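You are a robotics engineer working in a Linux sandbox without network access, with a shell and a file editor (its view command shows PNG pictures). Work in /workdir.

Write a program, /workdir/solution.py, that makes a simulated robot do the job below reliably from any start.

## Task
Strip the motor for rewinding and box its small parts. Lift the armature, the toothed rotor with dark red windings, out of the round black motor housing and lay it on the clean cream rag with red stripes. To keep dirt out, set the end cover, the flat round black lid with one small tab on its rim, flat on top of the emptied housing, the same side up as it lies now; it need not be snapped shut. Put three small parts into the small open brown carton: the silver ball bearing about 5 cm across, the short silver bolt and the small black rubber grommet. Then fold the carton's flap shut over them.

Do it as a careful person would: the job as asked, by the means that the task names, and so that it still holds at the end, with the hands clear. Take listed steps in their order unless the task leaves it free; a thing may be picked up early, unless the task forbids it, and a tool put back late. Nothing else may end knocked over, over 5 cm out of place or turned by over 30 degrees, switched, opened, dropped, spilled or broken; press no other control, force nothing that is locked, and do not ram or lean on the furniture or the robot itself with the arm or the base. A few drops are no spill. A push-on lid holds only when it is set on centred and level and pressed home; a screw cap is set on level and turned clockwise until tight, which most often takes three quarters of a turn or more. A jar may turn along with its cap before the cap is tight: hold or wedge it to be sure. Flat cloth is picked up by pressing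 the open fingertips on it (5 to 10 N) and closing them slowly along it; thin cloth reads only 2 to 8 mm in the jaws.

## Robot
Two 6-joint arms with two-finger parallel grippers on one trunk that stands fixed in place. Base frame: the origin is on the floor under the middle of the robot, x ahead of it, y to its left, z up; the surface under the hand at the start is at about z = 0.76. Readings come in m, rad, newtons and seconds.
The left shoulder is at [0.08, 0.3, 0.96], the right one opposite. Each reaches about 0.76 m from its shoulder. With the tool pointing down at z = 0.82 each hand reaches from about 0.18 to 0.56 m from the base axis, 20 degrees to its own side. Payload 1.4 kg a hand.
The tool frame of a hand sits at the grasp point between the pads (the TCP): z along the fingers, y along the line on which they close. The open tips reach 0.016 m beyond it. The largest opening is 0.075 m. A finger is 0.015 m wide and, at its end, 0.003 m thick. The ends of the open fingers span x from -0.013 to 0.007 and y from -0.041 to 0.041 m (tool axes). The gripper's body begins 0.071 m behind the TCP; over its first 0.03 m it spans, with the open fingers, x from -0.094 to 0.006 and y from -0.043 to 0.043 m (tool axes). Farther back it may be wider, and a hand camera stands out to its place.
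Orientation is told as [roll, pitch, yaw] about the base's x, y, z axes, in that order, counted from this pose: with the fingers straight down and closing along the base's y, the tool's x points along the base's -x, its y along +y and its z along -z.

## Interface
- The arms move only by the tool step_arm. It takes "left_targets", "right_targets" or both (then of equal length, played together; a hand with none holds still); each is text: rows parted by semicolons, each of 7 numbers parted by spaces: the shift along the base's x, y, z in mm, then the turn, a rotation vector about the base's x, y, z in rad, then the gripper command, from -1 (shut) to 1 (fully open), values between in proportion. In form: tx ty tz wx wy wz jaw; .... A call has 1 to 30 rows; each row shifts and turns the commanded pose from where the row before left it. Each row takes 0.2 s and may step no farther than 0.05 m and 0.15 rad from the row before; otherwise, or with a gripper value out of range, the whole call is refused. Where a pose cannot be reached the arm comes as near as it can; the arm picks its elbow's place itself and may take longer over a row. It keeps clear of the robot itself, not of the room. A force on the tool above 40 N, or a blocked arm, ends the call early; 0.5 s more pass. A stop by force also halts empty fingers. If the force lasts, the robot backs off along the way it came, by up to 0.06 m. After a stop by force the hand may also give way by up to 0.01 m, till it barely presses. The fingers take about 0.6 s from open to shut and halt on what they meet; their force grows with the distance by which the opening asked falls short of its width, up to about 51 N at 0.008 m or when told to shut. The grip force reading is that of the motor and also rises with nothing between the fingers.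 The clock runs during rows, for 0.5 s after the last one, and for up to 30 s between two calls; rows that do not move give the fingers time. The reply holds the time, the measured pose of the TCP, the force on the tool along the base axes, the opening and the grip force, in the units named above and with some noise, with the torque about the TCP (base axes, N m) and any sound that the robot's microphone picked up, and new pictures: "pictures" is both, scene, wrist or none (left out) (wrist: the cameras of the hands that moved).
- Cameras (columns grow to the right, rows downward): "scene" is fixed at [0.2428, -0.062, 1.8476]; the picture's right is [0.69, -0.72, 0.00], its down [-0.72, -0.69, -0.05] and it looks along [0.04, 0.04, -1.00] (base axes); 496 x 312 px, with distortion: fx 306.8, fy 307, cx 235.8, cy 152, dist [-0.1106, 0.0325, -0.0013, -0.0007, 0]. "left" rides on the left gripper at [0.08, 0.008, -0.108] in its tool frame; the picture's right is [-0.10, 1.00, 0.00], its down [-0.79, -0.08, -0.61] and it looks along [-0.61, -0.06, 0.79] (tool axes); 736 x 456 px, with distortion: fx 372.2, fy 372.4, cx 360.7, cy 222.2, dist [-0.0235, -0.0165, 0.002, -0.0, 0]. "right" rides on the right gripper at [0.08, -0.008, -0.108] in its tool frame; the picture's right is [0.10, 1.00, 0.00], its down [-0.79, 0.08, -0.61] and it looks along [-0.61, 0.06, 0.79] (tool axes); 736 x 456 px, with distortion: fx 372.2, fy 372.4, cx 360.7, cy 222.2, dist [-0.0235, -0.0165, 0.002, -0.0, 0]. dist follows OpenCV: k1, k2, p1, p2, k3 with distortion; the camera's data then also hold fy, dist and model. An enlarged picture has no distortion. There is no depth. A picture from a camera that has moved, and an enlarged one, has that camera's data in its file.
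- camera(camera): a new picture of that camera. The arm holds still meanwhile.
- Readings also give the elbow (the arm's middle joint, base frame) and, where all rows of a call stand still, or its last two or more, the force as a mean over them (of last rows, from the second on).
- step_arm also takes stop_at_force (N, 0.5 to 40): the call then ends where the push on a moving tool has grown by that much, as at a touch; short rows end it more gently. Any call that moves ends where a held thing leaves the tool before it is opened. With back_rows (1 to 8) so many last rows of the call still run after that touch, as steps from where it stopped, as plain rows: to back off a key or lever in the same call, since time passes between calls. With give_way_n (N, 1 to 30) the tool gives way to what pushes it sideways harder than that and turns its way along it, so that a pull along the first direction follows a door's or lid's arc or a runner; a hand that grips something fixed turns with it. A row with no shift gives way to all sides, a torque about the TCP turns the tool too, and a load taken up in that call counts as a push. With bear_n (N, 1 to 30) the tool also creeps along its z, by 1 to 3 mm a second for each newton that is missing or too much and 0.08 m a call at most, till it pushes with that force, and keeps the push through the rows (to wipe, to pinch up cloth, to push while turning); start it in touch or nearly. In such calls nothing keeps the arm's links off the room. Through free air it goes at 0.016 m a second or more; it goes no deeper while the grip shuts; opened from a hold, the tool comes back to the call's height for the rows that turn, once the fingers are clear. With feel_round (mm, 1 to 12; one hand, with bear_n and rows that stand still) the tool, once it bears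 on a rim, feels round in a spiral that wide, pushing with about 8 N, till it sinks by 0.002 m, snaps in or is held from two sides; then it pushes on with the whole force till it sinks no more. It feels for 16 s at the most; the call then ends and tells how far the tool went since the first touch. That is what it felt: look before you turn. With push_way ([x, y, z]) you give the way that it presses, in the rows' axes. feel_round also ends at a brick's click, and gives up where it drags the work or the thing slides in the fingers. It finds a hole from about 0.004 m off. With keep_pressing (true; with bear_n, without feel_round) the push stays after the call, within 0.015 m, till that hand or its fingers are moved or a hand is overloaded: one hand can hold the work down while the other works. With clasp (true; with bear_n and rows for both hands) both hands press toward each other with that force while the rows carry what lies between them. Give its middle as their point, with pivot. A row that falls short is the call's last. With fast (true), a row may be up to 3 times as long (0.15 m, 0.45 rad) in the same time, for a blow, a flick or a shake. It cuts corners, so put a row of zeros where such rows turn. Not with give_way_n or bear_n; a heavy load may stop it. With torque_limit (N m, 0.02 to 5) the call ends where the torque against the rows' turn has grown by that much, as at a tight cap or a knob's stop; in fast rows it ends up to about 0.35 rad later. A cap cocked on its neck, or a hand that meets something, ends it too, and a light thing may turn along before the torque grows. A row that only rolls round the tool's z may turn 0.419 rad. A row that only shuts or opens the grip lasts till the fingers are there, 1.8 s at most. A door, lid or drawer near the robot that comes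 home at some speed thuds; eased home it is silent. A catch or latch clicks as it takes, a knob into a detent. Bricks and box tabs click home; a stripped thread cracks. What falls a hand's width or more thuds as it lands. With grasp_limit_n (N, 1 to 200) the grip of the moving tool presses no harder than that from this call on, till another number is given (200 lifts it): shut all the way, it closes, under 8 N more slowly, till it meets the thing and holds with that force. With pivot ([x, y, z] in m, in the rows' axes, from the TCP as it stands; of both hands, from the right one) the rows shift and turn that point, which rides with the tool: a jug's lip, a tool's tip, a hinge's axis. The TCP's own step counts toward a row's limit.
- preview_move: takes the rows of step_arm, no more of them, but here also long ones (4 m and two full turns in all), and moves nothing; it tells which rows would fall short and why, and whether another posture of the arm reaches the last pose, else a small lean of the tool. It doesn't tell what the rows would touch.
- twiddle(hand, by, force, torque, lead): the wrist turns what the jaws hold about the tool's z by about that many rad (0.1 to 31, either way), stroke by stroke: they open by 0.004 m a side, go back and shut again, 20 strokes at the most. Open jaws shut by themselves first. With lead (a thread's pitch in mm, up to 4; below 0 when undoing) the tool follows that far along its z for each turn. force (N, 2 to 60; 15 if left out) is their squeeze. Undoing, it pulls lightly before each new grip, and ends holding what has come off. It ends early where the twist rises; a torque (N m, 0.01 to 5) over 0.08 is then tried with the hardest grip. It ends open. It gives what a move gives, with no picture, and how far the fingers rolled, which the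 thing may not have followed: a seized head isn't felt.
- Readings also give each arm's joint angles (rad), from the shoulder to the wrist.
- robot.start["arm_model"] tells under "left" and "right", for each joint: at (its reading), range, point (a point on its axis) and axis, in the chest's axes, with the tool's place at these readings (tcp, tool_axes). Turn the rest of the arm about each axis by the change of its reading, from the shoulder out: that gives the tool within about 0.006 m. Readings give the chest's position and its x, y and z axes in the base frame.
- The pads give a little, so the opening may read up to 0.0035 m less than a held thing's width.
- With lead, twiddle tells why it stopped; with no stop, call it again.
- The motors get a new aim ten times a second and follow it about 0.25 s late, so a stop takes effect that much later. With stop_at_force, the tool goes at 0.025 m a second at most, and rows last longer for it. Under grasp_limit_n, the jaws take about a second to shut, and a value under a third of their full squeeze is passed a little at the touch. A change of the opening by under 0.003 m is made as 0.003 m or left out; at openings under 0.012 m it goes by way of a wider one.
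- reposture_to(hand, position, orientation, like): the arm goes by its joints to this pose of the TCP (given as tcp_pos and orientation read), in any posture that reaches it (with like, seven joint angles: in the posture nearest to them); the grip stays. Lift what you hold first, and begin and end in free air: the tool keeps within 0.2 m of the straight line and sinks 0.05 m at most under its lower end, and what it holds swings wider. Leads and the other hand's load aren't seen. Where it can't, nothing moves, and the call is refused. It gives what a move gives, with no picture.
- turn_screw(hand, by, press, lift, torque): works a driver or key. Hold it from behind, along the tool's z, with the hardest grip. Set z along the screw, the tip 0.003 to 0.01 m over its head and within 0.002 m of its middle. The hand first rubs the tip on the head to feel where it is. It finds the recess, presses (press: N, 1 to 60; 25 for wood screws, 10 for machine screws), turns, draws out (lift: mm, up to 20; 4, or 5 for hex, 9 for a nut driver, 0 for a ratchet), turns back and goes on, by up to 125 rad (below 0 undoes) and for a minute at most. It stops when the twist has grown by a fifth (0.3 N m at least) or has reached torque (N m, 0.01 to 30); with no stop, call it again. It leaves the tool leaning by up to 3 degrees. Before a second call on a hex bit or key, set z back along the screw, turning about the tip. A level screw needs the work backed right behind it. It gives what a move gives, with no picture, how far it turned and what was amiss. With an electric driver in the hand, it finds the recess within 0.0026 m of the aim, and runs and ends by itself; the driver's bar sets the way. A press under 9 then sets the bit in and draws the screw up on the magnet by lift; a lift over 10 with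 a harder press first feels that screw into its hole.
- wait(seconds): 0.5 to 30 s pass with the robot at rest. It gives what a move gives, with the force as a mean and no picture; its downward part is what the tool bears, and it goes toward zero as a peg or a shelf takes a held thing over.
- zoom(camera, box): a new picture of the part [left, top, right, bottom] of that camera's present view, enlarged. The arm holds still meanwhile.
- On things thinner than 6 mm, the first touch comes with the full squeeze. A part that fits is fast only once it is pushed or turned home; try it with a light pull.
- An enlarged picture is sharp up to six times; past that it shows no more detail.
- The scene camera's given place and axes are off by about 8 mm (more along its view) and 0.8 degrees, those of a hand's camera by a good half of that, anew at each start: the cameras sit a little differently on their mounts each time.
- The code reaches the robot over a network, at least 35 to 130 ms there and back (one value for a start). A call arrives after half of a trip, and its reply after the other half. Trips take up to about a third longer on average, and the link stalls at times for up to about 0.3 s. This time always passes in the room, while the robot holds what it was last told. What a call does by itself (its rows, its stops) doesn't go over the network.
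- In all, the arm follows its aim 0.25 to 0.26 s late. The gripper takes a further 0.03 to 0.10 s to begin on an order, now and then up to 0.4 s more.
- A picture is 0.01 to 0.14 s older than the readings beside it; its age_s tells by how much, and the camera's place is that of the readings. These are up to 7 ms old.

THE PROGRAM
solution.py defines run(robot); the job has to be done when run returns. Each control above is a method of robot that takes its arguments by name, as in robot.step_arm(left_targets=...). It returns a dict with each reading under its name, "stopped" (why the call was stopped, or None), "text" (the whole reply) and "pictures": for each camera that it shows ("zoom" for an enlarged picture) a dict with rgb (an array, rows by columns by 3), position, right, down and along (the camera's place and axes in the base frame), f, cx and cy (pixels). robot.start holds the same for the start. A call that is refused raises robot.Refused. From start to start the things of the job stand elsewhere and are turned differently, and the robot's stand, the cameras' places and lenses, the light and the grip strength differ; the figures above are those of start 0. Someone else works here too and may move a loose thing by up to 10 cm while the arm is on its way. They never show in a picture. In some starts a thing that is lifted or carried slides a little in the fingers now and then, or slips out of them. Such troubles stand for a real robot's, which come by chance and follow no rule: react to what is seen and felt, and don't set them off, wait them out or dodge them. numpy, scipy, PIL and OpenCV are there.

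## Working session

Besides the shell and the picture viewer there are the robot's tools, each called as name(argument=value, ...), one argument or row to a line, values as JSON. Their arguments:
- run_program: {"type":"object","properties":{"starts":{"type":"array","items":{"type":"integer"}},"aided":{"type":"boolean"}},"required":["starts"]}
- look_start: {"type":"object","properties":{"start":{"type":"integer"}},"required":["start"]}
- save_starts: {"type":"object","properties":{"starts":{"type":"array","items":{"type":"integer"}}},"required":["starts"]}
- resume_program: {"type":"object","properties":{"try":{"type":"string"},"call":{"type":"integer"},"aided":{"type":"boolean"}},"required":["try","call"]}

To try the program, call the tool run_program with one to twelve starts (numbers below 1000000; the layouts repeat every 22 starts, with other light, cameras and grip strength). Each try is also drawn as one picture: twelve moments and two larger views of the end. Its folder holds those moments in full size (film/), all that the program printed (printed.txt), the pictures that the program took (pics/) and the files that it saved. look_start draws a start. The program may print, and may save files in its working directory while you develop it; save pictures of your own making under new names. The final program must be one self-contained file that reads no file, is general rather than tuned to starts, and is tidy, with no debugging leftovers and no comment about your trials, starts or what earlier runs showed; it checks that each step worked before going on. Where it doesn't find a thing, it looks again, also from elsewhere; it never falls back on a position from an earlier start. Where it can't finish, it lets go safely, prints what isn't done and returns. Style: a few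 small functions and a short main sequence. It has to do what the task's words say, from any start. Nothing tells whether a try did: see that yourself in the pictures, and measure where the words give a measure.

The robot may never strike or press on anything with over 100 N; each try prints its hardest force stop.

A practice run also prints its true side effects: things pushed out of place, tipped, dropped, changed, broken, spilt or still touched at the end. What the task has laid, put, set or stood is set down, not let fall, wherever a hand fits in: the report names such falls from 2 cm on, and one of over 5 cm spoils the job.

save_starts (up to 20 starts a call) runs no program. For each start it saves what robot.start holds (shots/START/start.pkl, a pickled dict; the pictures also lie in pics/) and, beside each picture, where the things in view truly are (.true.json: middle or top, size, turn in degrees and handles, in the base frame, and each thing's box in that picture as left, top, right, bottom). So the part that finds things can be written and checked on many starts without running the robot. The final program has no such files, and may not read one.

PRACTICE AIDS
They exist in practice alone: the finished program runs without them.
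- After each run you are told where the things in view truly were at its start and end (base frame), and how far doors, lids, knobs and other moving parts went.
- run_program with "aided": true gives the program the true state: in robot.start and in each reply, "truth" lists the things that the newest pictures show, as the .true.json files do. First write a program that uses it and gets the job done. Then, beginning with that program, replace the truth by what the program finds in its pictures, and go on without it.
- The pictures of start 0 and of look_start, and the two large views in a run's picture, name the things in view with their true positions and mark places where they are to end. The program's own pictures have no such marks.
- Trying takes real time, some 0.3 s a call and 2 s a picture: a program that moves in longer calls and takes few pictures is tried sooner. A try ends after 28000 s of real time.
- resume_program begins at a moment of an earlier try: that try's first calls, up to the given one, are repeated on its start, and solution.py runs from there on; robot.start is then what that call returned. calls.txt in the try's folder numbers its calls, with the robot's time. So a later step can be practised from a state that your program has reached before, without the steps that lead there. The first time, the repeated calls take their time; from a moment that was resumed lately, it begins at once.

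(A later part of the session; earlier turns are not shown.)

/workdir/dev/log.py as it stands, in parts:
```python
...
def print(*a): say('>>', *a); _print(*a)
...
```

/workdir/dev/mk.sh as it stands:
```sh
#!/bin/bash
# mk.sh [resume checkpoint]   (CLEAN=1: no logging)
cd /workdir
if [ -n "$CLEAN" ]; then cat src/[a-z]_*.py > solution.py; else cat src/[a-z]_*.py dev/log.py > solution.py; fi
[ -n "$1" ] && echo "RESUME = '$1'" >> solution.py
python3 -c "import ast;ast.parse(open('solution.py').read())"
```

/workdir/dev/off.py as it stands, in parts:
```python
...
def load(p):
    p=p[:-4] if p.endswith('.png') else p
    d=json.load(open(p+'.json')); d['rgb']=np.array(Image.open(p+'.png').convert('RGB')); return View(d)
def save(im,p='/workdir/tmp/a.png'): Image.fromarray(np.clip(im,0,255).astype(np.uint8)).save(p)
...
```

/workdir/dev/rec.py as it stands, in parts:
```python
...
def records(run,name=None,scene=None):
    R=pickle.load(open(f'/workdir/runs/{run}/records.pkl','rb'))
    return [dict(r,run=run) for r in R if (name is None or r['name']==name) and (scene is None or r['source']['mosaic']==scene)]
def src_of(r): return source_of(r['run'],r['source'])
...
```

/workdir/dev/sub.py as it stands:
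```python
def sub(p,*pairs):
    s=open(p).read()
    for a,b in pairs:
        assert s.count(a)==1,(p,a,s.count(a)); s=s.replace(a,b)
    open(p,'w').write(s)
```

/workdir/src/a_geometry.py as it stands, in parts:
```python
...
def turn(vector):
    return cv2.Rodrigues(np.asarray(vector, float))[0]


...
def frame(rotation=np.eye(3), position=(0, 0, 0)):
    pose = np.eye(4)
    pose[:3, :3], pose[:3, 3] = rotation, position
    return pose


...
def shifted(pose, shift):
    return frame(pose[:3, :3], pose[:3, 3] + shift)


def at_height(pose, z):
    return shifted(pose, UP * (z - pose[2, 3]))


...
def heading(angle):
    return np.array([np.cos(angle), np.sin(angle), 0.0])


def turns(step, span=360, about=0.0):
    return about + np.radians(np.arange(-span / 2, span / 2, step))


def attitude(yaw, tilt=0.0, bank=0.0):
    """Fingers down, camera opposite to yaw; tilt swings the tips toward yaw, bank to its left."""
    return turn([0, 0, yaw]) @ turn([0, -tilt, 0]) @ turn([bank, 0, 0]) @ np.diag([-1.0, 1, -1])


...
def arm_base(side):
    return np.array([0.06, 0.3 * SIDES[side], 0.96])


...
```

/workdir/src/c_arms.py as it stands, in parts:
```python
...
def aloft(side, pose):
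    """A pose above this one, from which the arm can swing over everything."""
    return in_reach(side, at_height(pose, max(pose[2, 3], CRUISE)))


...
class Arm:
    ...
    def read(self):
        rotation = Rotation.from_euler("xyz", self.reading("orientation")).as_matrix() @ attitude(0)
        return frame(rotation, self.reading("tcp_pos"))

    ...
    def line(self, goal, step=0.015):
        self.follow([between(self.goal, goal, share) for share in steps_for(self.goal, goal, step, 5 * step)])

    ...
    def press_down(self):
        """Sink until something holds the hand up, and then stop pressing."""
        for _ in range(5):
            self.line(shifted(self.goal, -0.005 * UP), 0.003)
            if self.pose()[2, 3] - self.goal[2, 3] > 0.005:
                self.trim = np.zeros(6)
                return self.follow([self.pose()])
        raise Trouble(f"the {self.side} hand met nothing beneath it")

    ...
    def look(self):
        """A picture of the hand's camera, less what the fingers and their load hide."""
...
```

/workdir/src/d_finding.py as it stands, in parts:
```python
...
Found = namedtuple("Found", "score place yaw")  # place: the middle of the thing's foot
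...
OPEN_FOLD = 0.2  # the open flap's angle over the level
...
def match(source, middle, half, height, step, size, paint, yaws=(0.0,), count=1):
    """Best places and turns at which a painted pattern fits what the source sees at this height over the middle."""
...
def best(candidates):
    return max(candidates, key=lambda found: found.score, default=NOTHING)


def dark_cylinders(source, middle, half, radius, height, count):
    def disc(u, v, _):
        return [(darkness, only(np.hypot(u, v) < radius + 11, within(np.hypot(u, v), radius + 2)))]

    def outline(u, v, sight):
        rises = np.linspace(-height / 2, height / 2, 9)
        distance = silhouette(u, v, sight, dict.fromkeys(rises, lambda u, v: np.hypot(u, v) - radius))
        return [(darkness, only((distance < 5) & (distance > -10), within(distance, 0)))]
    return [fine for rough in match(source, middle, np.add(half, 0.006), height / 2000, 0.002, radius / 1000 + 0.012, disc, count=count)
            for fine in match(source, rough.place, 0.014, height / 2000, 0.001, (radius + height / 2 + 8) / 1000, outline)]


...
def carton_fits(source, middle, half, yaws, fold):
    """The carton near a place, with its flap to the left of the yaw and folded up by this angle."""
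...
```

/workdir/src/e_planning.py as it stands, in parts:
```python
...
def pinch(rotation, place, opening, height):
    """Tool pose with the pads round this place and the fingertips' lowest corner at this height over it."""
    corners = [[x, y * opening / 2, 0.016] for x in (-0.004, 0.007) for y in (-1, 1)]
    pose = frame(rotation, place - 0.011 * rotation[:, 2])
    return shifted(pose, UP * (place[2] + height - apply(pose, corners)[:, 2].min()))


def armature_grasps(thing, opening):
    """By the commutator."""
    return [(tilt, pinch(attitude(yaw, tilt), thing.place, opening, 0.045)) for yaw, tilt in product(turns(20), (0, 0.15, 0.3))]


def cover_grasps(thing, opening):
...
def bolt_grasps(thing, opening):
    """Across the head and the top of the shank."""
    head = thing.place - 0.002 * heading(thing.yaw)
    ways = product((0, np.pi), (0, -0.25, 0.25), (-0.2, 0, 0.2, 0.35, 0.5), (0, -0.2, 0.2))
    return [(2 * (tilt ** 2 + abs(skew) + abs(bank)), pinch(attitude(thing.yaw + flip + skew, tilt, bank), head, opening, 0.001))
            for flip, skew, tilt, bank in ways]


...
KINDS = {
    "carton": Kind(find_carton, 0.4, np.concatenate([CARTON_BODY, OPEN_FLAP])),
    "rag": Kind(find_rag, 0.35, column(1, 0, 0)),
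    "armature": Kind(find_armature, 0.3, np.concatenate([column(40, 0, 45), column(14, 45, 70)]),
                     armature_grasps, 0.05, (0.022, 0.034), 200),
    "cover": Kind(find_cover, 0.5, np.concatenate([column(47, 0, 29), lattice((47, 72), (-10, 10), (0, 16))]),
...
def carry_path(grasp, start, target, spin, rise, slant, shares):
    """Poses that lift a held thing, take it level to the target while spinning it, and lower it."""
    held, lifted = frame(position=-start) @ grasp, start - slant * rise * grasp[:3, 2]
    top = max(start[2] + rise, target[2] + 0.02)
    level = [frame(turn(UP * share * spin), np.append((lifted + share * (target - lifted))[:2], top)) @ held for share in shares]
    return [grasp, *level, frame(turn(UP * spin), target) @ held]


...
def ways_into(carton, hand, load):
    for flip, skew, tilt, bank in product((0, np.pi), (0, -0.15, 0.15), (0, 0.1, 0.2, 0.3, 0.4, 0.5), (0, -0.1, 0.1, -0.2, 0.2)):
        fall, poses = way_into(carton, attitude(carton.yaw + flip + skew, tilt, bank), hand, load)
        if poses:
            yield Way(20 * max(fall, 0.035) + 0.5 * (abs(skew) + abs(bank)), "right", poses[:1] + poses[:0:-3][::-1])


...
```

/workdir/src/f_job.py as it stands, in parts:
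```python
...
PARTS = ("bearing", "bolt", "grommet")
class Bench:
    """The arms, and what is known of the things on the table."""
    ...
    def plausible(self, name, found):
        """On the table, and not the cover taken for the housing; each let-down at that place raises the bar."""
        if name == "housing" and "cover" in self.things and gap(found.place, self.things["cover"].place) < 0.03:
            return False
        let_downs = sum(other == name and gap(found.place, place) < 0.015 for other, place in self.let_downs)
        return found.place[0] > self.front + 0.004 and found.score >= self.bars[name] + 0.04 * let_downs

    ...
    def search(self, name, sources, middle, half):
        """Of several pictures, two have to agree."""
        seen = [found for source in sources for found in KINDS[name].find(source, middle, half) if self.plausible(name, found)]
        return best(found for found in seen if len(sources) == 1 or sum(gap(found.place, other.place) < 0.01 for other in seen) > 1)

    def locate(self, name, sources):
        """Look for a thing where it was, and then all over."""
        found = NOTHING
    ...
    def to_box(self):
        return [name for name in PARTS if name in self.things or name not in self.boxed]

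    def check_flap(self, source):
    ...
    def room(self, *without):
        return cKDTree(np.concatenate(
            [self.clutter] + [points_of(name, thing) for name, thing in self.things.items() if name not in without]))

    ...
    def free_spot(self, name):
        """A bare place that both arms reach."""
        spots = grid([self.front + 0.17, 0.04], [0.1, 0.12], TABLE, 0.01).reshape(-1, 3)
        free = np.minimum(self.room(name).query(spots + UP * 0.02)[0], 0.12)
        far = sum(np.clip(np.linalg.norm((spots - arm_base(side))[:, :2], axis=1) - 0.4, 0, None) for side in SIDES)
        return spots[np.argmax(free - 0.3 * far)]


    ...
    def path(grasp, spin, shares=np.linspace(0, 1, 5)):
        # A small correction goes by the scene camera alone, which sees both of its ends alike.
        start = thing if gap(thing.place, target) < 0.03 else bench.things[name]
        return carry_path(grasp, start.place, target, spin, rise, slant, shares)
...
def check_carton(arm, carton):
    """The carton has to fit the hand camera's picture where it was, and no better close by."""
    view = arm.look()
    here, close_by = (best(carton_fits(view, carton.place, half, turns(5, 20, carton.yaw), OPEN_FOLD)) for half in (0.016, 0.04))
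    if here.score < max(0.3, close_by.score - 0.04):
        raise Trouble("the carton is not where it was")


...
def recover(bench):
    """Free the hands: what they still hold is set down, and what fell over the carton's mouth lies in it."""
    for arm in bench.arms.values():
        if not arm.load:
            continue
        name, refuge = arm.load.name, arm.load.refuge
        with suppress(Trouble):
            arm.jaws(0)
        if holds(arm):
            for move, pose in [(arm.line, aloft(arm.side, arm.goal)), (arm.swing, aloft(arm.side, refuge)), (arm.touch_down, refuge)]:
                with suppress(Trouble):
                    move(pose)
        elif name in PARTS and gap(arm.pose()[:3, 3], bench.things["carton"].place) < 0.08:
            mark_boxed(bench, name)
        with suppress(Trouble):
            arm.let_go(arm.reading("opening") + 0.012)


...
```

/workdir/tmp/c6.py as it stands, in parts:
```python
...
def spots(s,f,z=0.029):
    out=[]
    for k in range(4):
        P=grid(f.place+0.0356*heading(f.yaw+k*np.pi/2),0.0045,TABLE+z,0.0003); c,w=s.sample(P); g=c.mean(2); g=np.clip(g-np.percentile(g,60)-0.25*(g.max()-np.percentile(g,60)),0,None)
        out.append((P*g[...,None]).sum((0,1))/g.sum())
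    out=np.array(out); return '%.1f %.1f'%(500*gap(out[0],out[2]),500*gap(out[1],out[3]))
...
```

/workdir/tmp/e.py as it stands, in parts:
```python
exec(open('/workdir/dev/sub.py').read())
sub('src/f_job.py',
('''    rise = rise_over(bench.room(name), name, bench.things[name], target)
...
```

View /workdir/runs/034_start122/pics/236_right.png

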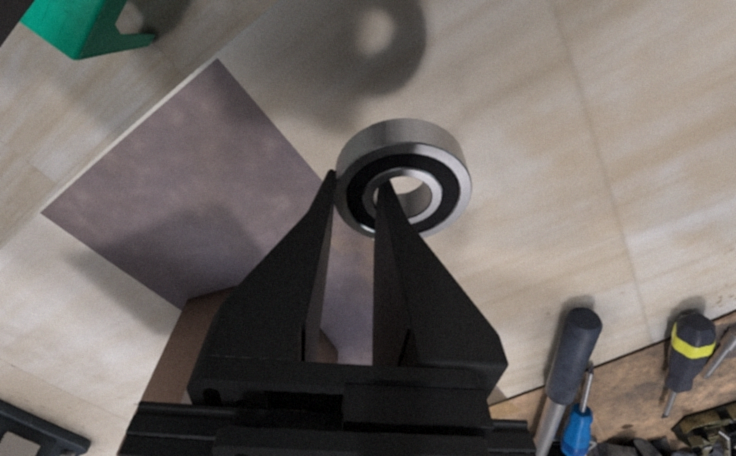

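```bash
cd /workdir && cat solution.py | head -20; ls tmp/solution_033.py
```

```text
def run(robot):
    r = robot.camera(camera="right")
    print(r["right_opening"], r["right_grip_force"], r["right_tcp_pos"], r["right_orientation"])
    r = robot.camera(camera="scene")
    for t in r.get("truth", []):
        if "bearing" in t["name"]: print(t)
tmp/solution_033.py
```

```bash
cd /workdir && cat > solution.py <<'E'
import numpy as np
def run(robot):
    def tell(r, side):
        s = robot.camera(camera=side)
        t = [t for t in s.get("truth", []) if "bearing" in t["name"]]
        print(r["clock"], r["stopped"], r[side + "_opening"], r[side + "_grip_force"], np.round(r[side + "_tcp_pos"], 4),
              t and (np.round(1000 * (np.array(t[0]["centre"]) - r[side + "_tcp_pos"]), 1), t[0].get("tilt"), t[0].get("yaw")))
    tell(robot.step_arm(left_targets="0 0 0 0 0 0 -1"), "left")
    tell(robot.step_arm(left_targets="0 0 30 0 0 0 -1;0 0 30 0 0 0 -1"), "left")
    for _ in range(3):
        tell(robot.step_arm(left_targets=";".join(["0 0 45 0 0 0 -1", "0 0 45 0 0 0 -1", "0 0 -45 0 0 0 -1", "0 0 -45 0 0 0 -1"] * 3)), "left")
    for _ in range(2):
        tell(robot.step_arm(left_targets=";".join(["0 0 120 0 0 0 -1", "0 0 0 0 0 0 -1", "0 0 -120 0 0 0 -1", "0 0 0 0 0 0 -1"] * 3), fast=True), "left")
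E
```

```text
(no output)
```

resume_program(
  try="033_start122",
  call=168,
  aided=true,
)

```text
start 122: the program ran to its end; ended at 268 s after 14 calls; force stops 0; side effects: old bearing is still touched; picture: runs/035_start122/film.png
truly, at the start (base frame, m): motor armature middle [0.43, 0.23, 0.797], turned -90.0 degrees; clean cream rag middle [0.373, 0.438, 0.761], its own corners [[0.266, 0.535, 0.761], [0.275, 0.338, 0.761], [0.473, 0.345, 0.762], [0.465, 0.542, 0.761]], 100% lying open; motor end cover middle [0.418, 0.065, 0.774], turned 3.0 degrees; motor housing middle [0.43, 0.224, 0.783], turned -90.0 degrees; old bearing middle [0.254, 0.282, 0.767], turned -85.0 degrees; small open carton middle [0.396, -0.222, 0.817], turned 168.0 degrees; rubber grommet middle [0.245, 0.087, 0.771], turned -128.0 degrees; short bolt middle [0.327, 0.164, 0.764], turned -80.0 degrees; carton flap middle [0.382, -0.288, 0.881], turned to 11.2 degrees (shut 180.0, open 0.0); compressor shaft middle [0.604, 0.347, 0.904], turned to -0.0 degrees (shut 0.0, open 360.0); compressor pulley seat middle [0.604, 0.347, 0.863], turned to 0.0 degrees (shut 0.0, open 360.0); air-con compressor middle [0.622, 0.345, 0.833], turned -90.0 degrees; small pry bar middle [0.675, 0.291, 0.767], turned 4.0 degrees; grey screwdriver middle [0.648, 0.061, 0.776], turned -13.0 degrees; extension bar middle [0.648, 0.101, 0.768], turned -22.0 degrees; small spanner middle [0.71, 0.238, 0.765], turned -30.0 degrees
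truly, at the end (base frame, m): motor armature middle [0.368, 0.437, 0.794], turned -87.0 degrees; clean cream rag middle [0.373, 0.438, 0.761], its own corners [[0.266, 0.535, 0.761], [0.275, 0.338, 0.761], [0.473, 0.345, 0.762], [0.465, 0.542, 0.761]], 100% lying open; motor end cover middle [0.427, 0.24, 0.82], turned 4.0 degrees; motor housing middle [0.43, 0.225, 0.783], turned -90.0 degrees; old bearing middle [0.255, 0.282, 0.87], turned -89.0 degrees; small open carton middle [0.396, -0.222, 0.817], turned 168.0 degrees; rubber grommet middle [0.245, 0.087, 0.771], turned -128.0 degrees; carton flap middle [0.382, -0.288, 0.881], turned to 11.2 degrees (shut 180.0, open 0.0); vice jaw middle [0.38, -0.718, 0.83], slid to -0.0 (shut 0.0, open 0.08); compressor shaft middle [0.604, 0.347, 0.904], turned to -0.0 degrees (shut 0.0, open 360.0); compressor pulley seat middle [0.604, 0.347, 0.863], turned to 0.0 degrees (shut 0.0, open 360.0); air-con compressor middle [0.622, 0.345, 0.833], turned -90.0 degrees; grey screwdriver middle [0.648, 0.061, 0.776], turned -13.0 degrees; small pry bar middle [0.675, 0.291, 0.767], turned 4.0 degrees; extension bar middle [0.648, 0.101, 0.768], turned -22.0 degrees
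truly, parts that move: carton flap turns from 180 (shut) to 0 (open) degrees: 11.2 at the start, 11.2 to 11.2 on the way, 11.2 at the end; compressor shaft turns from 0 (shut) to 360 (open) degrees: -0 at the start, -0 to -0 on the way, -0 at the end; compressor pulley seat turns from 0 (shut) to 360 (open) degrees: 0 at the start, 0 to 0 on the way, 0 at the end; vice jaw slides from 0 (shut) to 80 (open) mm: -0 at the start, -0 to -0 on the way, -0 at the end
251.0 None 0.0178 58.1 [0.2737 0.2864 0.8238] (array([-17.7,  -4.4, -14.8]), 3, -87.0)
252.2 None 0.0178 58.1 [0.2739 0.287  0.8825] (array([-16.9,  -5. , -15.5]), 3, -87.0)
255.3 None 0.0178 57.7 [0.2791 0.2855 0.8909] (array([-17.1,  -5.5, -14.9]), 4, -88.0)
258.4 None 0.0178 58.1 [0.2775 0.285  0.8881] (array([-17.5,  -4. , -15.1]), 4, -88.0)
261.6 None 0.0177 58.9 [0.2786 0.2865 0.8896] (array([-17.6,  -5.5, -15.6]), 4, -88.0)
264.7 None 0.0177 58.2 [0.2759 0.2858 0.8882] (array([-16.9,  -4.8, -15.2]), 4, -88.0)
267.9 None 0.0173 58.2 [0.2728 0.2855 0.8854] (array([-17.8,  -3.5, -15.4]), 7, -89.0)
```

```bash
cd /workdir && for d in runs/033_start*; do echo $d; sed -n '/STEP 4/,$p' $d/log.txt | grep "way \|touch\|fold \|Setback" | cut -c1-190; done
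```

```text
runs/033_start122
runs/033_start123
[331  414] == STEP 4 fold the flap shut
[332  414] way left cost 0.05 slope 1.00 detail -0.0 joints [-0.74  0.54  2.19 -0.36 -0.72 -0.98]
[341  451] touch miss [ 1.1 -2.3  5.3] [-0.7 -0.3 -0. ] steps 1 [ 1.8 -3.8  5.5] [-0.9, 1.5, 1.6] [-0.5, 2.1, 3.7]
[360  461] fold 180.0 0.7336315680984383
runs/033_start124
[304  386] == STEP 4 fold the flap shut
[305  386] way right cost 0.33 slope 1.00 detail 0.002 joints [-0.51  0.64  1.89  0.79  0.99 -0.21]
[314  421] touch miss [-0.4  1.3  1.4] [ 0.2  0.4 -0. ] steps 1 [0.4 1.7 1.6] [-1.7, -0.2, 2.9] [0.0, -1.3, 4.0]
[333  428] fold 180.0 0.6903309812927395
runs/033_start125
[343  429] == STEP 4 fold the flap shut
[344  429] way right cost 0.05 slope 1.00 detail -0.0 joints [-0.11  0.47  2.19  0.71  0.98 -0.27]
[354  466] touch miss [0.9 0.4 3.3] [ 0.2  0.3 -0.1] steps 1 [0.1 3.6 3. ] [-0.5, -1.4, 2.4] [0.6, -2.5, 4.7]
[373  474] fold 180.0 0.7047194432675754
runs/033_start126
[390  503] == STEP 4 fold the flap shut
[391  503] way left cost 0.05 slope 1.00 detail -0.0 joints [-0.52  0.91  1.39  0.65 -0.99 -0.24]
[401  542] touch miss [ 0.6 -0.1  4.9] [-0.1  0.4 -0.1] steps 1 [-0.  -0.3  5.1] [0.6, 0.7, 2.8] [-0.5, 0.5, 3.3]
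[420  551] fold 180.0 0.6630366929898158
runs/033_start127
[414  518] == STEP 4 fold the flap shut
[415  518] way right cost 0.15 slope 0.85 detail -0.0 joints [ 1.1   0.46  2.12  0.58 -0.85  0.02]
[425  559] touch miss [1.4 0.  0.8] [-0.2 -0.3 -0.1] steps 2 [ 3.1 -0.5  0. ] [-1.0, 0.0, 2.1] [-1.1, 0.6, 5.2]
[447  569] fold 180.0 0.7029481556757035
runs/033_start128
[440  523] == STEP 4 fold the flap shut
[441  523] way left cost 0.88 slope 1.00 detail -0.03 joints [-0.57  1.14  1.03  0.11 -0.6  -1.12]
[451  562] touch miss [ 1.2 -0.9  5.8] [-0.3 -0.3 -0.1] steps 1 [-0.3 -0.3  0.8] [-0.6, 0.5, 2.0] [0.6, -0.2, 2.2]
[471  572] fold 180.0 0.6320505825193715
runs/033_start129
[435  537] == STEP 4 fold the flap shut
[436  537] way left cost 0.05 slope 1.00 detail -0.0 joints [-0.67  0.94  1.33  0.65 -0.98 -0.27]
[446  575] touch miss [-0.6 -1.6  1.7] [-0.1 -0.  -0.2] steps 1 [ 1.1 -2.7  1.4] [3.4, -3.1, 1.4] [-2.4, 1.8, 3.1]
[465  584] fold 180.0 0.7171753568902307
runs/033_start130
[296  381] == STEP 4 fold the flap shut
[300  381] way right cost 1.01 slope 1.00 detail -0.002 joints [-0.08  0.36  2.38  0.63  0.98 -0.26]
[309  416] touch miss [-0.8  0.1  3.1] [ 0.5  0.4 -0.3] steps 1 [-1.7  1.4  2.8] [0.0, -0.8, 2.9] [-2.0, 0.1, 4.1]
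[328  424] fold 180.0 0.7049404151374787
runs/033_start131
[350  436] == STEP 4 fold the flap shut
[351  436] way left cost 0.05 slope 1.00 detail -0.0 joints [-0.63  0.75  1.7   0.24 -0.93 -0.53]
[360  476] touch miss [ 0.1 -0.4  4.1] [-0.5 -0.1  0.2] steps 1 [ 0.8 -2.2  4.5] [-2.9, 3.7, 3.2] [2.5, 0.4, 3.8]
[383  485] fold 180.0 0.6664633289800772
runs/033_start134
[426  556] == STEP 4 fold the flap shut
[427  556] way left cost 0.05 slope 1.00 detail -0.0 joints [-0.69  0.83  1.64 -0.13 -0.68 -1.03]
[439  598] touch miss [ 0.7 -1.2  2. ] [-0.2 -0.3  0.2] steps 2 [ 2.7 -1.8 -4.4] [-2.1, 2.6, 1.6] [0.4, -0.7, 3.5]
[459  608] fold 180.0 0.6908968516712474
runs/033_start139
[339  442] == STEP 4 fold the flap shut
[340  442] way right cost 0.05 slope 1.00 detail -0.0 joints [-0.25  0.3   2.49  0.05  0.97  0.37]
[350  481] touch miss [-0.6 -0.3  1.1] [0.1 0.  0. ] steps 2 [ 1.4  2.1 -0.3] [-0.4, -0.7, 1.3] [0.4, -2.1, 5.0]
[369  489] fold 180.0 0.6873378625502818
```

```bash
cd /workdir && cat > tmp/cc.py <<'E'
exec(open('/workdir/dev/rec.py').read())
import os, sys
rng=np.random.default_rng(0)
rows=[]
for d in sorted(glob.glob('/workdir/runs/03[13]_start*'))[int(sys.argv[1])::2]:
    run=os.path.basename(d)
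    for r in records(run,'t_carton')[::2]:
        s=src_of(r); c=Found(*r['thing']); out=[]
        for off in (0,0.03,0.06):
            p=c.place+off*heading(rng.uniform(0,7))
            here,close=(best(carton_fits(s,p,half,turns(5,20,c.yaw),OPEN_FOLD)).score for half in (0.016,0.04))
            out+= [here,close]
        rows.append(out)
np.save('/workdir/tmp/cc%s.npy'%sys.argv[1],rows)
E
(python3 tmp/cc.py 0 & python3 tmp/cc.py 1; wait); python3 - <<'E'
import numpy as np
a=np.concatenate([np.load('/workdir/tmp/cc%d.npy'%i) for i in (0,1)])
print(len(a)); print('true here', np.sort(a[:,0])[:8].round(2), 'excess', np.sort(a[:,1]-a[:,0])[-6:].round(2))
for m in (0.04,0.08,0.12):
    print(m,[int((a[:,i]<np.maximum(0.3,a[:,i+1]-m)).sum()) for i in (0,2,4)])
E
```

```text
69
true here [0.38 0.39 0.4  0.4  0.41 0.42 0.42 0.43] excess [0.   0.   0.02 0.03 0.03 0.05]
0.04 [1, 67, 64]
0.08 [0, 66, 63]
0.12 [0, 63, 63]
```

```bash
cd /workdir && python3 - <<'E'
import sys; sys.path.insert(0,'dev')
from sub import sub
sub('src/c_arms.py',
('''        for _ in range(5):
            self.line(shifted(self.goal, -0.005 * UP), 0.003)
            if self.pose()[2, 3] - self.goal[2, 3] > 0.005:
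''','''        for _ in range(6):
            before = self.pose()[2, 3]
            self.line(shifted(self.goal, -0.005 * UP), 0.003)
            if self.pose()[2, 3] > max(self.goal[2, 3] + 0.005, before - 0.002):
'''))
sub('src/d_finding.py',
('''    return [fine for rough in match(source, middle, np.add(half, 0.006), height / 2000, 0.002, radius / 1000 + 0.012, disc, count=count)
            for fine in match(source, rough.place, 0.014, height / 2000, 0.001, (radius + height / 2 + 8) / 1000, outline)]
''','''    waist = height / 2000
    discs = match(source, middle, np.add(half, 0.006), waist, 0.002, radius / 1000 + 0.012, disc, count=count)
    return [fine for rough in discs
            for fine in match(source, rough.place, 0.014, waist, 0.001, radius / 1000 + waist + 0.008, outline)]
'''))
sub('src/e_planning.py',
('''    return [(2 * (tilt ** 2 + abs(skew) + abs(bank)), pinch(attitude(thing.yaw + flip + skew, tilt, bank), head, opening, 0.001))
            for flip, skew, tilt, bank in ways]
''','''    return [(2 * (tilt ** 2 + abs(skew) + abs(bank)),
             pinch(attitude(thing.yaw + flip + skew, tilt, bank), head, opening, 0.001)) for flip, skew, tilt, bank in ways]
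'''),
('''    level = [frame(turn(UP * share * spin), np.append((lifted + share * (target - lifted))[:2], top)) @ held for share in shares]
''','''    level = [at_height(frame(turn(UP * share * spin), lifted + share * (target - lifted)), top) @ held for share in shares]
'''),
('''    for flip, skew, tilt, bank in product((0, np.pi), (0, -0.15, 0.15), (0, 0.1, 0.2, 0.3, 0.4, 0.5), (0, -0.1, 0.1, -0.2, 0.2)):
''','''    ways = product((0, np.pi), (0, -0.15, 0.15), (0, 0.1, 0.2, 0.3, 0.4, 0.5), (0, -0.1, 0.1, -0.2, 0.2))
    for flip, skew, tilt, bank in ways:
'''))
sub('src/f_job.py',
('''        """On the table, and not the cover taken for the housing; each let-down at that place raises the bar."""
        if name == "housing" and "cover" in self.things and gap(found.place, self.things["cover"].place) < 0.03:
            return False
''','''        """On the table, and not a piece of the motor mistaken; each let-down at that place raises the bar."""
        others = ["cover"] if name == "housing" else ["armature", "cover", "housing"] if name in PARTS else []
        if any(gap(found.place, self.things[other].place) < 0.03 for other in others if other in self.things):
            return False
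'''),
('''        seen = [found for source in sources for found in KINDS[name].find(source, middle, half) if self.plausible(name, found)]
        return best(found for found in seen if len(sources) == 1 or sum(gap(found.place, other.place) < 0.01 for other in seen) > 1)
''','''        seen = [found for source in sources for found in KINDS[name].find(source, middle, half)
                if self.plausible(name, found)]
        return best(found for found in seen
                    if sum(gap(found.place, other.place) < 0.01 for other in seen) >= min(len(sources), 2))
'''),
('''        return [name for name in PARTS if name in self.things or name not in self.boxed]
''','''        """The parts that are still outside, those in sight first."""
        outside = [name for name in PARTS if name in self.things or name not in self.boxed]
        return sorted(outside, key=lambda name: name in self.unseen)
'''),
('''        """A bare place that both arms reach."""
''','''        """A bare place that both arms reach, well in from the table's edge."""
'''),
('''        free = np.minimum(self.room(name).query(spots + UP * 0.02)[0], 0.12)
''','''        free = np.minimum(self.room(name).query(spots + UP * 0.02)[0], 0.8 * (spots[:, 0] - self.front)).clip(0, 0.12)
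'''),
('''    here, close_by = (best(carton_fits(view, carton.place, half, turns(5, 20, carton.yaw), OPEN_FOLD)) for half in (0.016, 0.04))
    if here.score < max(0.3, close_by.score - 0.04):
''','''    view, yaws = arm.look(), turns(5, 20, carton.yaw)
    here, close_by = (best(carton_fits(view, carton.place, half, yaws, OPEN_FOLD)) for half in (0.016, 0.04))
    if here.score < max(0.3, close_by.score - 0.07):
'''),
('''    view = arm.look()
    view, yaws''','''    view, yaws'''),
('''            for move, pose in [(arm.line, aloft(arm.side, arm.goal)), (arm.swing, aloft(arm.side, refuge)), (arm.touch_down, refuge)]:
''','''            here, there = aloft(arm.side, arm.goal), aloft(arm.side, refuge)
            for move, pose in [(arm.line, here), (arm.swing, there), (arm.touch_down, refuge)]:
'''))
E
dev/mk.sh; awk 'length>124{print FILENAME":"FNR": "length}' src/*.py
python3 - <<'E'
import pickle,glob,numpy as np
exec(open('/workdir/dev/off.py').read())
for d in sorted(glob.glob('/workdir/runs/03[13]_start*')):
    st=pickle.load(open(d+'/ck_3.pkl','rb'))
    b=Bench.__new__(Bench); b.__dict__.update(st['bench'],things={k:Found(*v) for k,v in st['things'].items()})
    s=b.free_spot('bearing'); print(d[-8:], 'front %.2f'%b.front, s[:2].round(2), 'edge %.2f'%(s[0]-b.front), 'free %.3f'%b.room('bearing').query(s+UP*0.02)[0], [round(float(np.linalg.norm((s-arm_base(x))[:2])),2) for x in SIDES])
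E
```

```text
src/e_planning.py:13: 128
start110 front 0.21 [0.36 0.  ] edge 0.15 free 0.127 [0.42, 0.42]
start111 front 0.26 [0.33 0.  ] edge 0.07 free 0.047 [0.4, 0.4]
start112 front 0.27 [0.4  0.09] edge 0.13 free 0.079 [0.4, 0.51]
start113 front 0.20 [0.35 0.02] edge 0.15 free 0.116 [0.4, 0.43]
start114 front 0.31 [0.44 0.03] edge 0.13 free 0.108 [0.47, 0.5]
start115 front 0.27 [0.42 0.08] edge 0.15 free 0.118 [0.42, 0.52]
start116 front 0.25 [0.36 0.01] edge 0.11 free 0.082 [0.42, 0.43]
start117 front 0.21 [0.38 0.03] edge 0.17 free 0.111 [0.42, 0.46]
start118 front 0.21 [ 0.35 -0.03] edge 0.14 free 0.110 [0.44, 0.4]
start119 front 0.25 [0.42 0.06] edge 0.17 free 0.119 [0.43, 0.51]
start120 front 0.26 [0.35 0.04] edge 0.09 free 0.070 [0.39, 0.45]
start121 front 0.21 [0.31 0.02] edge 0.10 free 0.083 [0.37, 0.4]
start122 front 0.21 [0.36 0.  ] edge 0.15 free 0.133 [0.42, 0.42]
start123 front 0.21 [ 0.35 -0.01] edge 0.14 free 0.112 [0.42, 0.41]
start124 front 0.20 [ 0.35 -0.05] edge 0.15 free 0.126 [0.46, 0.38]
start125 front 0.20 [0.34 0.05] edge 0.14 free 0.112 [0.38, 0.45]
start126 front 0.21 [0.38 0.06] edge 0.17 free 0.123 [0.4, 0.48]
start127 front 0.21 [ 0.29 -0.04] edge 0.08 free 0.062 [0.41, 0.35]
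start128 front 0.27 [0.38 0.08] edge 0.11 free 0.089 [0.39, 0.5]
start129 front 0.21 [0.34 0.1 ] edge 0.13 free 0.100 [0.35, 0.49]
start130 front 0.22 [0.34 0.12] edge 0.12 free 0.089 [0.33, 0.5]
start131 front 0.21 [ 0.39 -0.03] edge 0.18 free 0.106 [0.47, 0.43]
start134 front 0.27 [0.4  0.09] edge 0.14 free 0.084 [0.4, 0.52]
start139 front 0.21 [0.38 0.03] edge 0.17 free 0.111 [0.42, 0.46]
```

```bash
cd /workdir && python3 - <<'E'
import sys; sys.path.insert(0,'dev')
from sub import sub
sub('src/e_planning.py',
('''    return [(tilt, pinch(attitude(yaw, tilt), thing.place, opening, 0.045)) for yaw, tilt in product(turns(20), (0, 0.15, 0.3))]
''','''    return [(tilt, pinch(attitude(yaw, tilt), thing.place, opening, 0.045))
            for yaw, tilt in product(turns(20), (0, 0.15, 0.3))]
'''))
E
dev/mk.sh; grep -n "def check_carton" -A7 src/f_job.py; python3 -m pyflakes solution.py 2>&1 | head
```

```text
269:def check_carton(arm, carton):
270-    """The carton has to fit the hand camera's picture where it was, and no better close by."""
271-    view, yaws = arm.look(), turns(5, 20, carton.yaw)
272-    here, close_by = (best(carton_fits(view, carton.place, half, yaws, OPEN_FOLD)) for half in (0.016, 0.04))
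273-    if here.score < max(0.3, close_by.score - 0.07):
274-        raise Trouble("the carton is not where it was")
275-
276-
python3.13: No module named pyflakes
```

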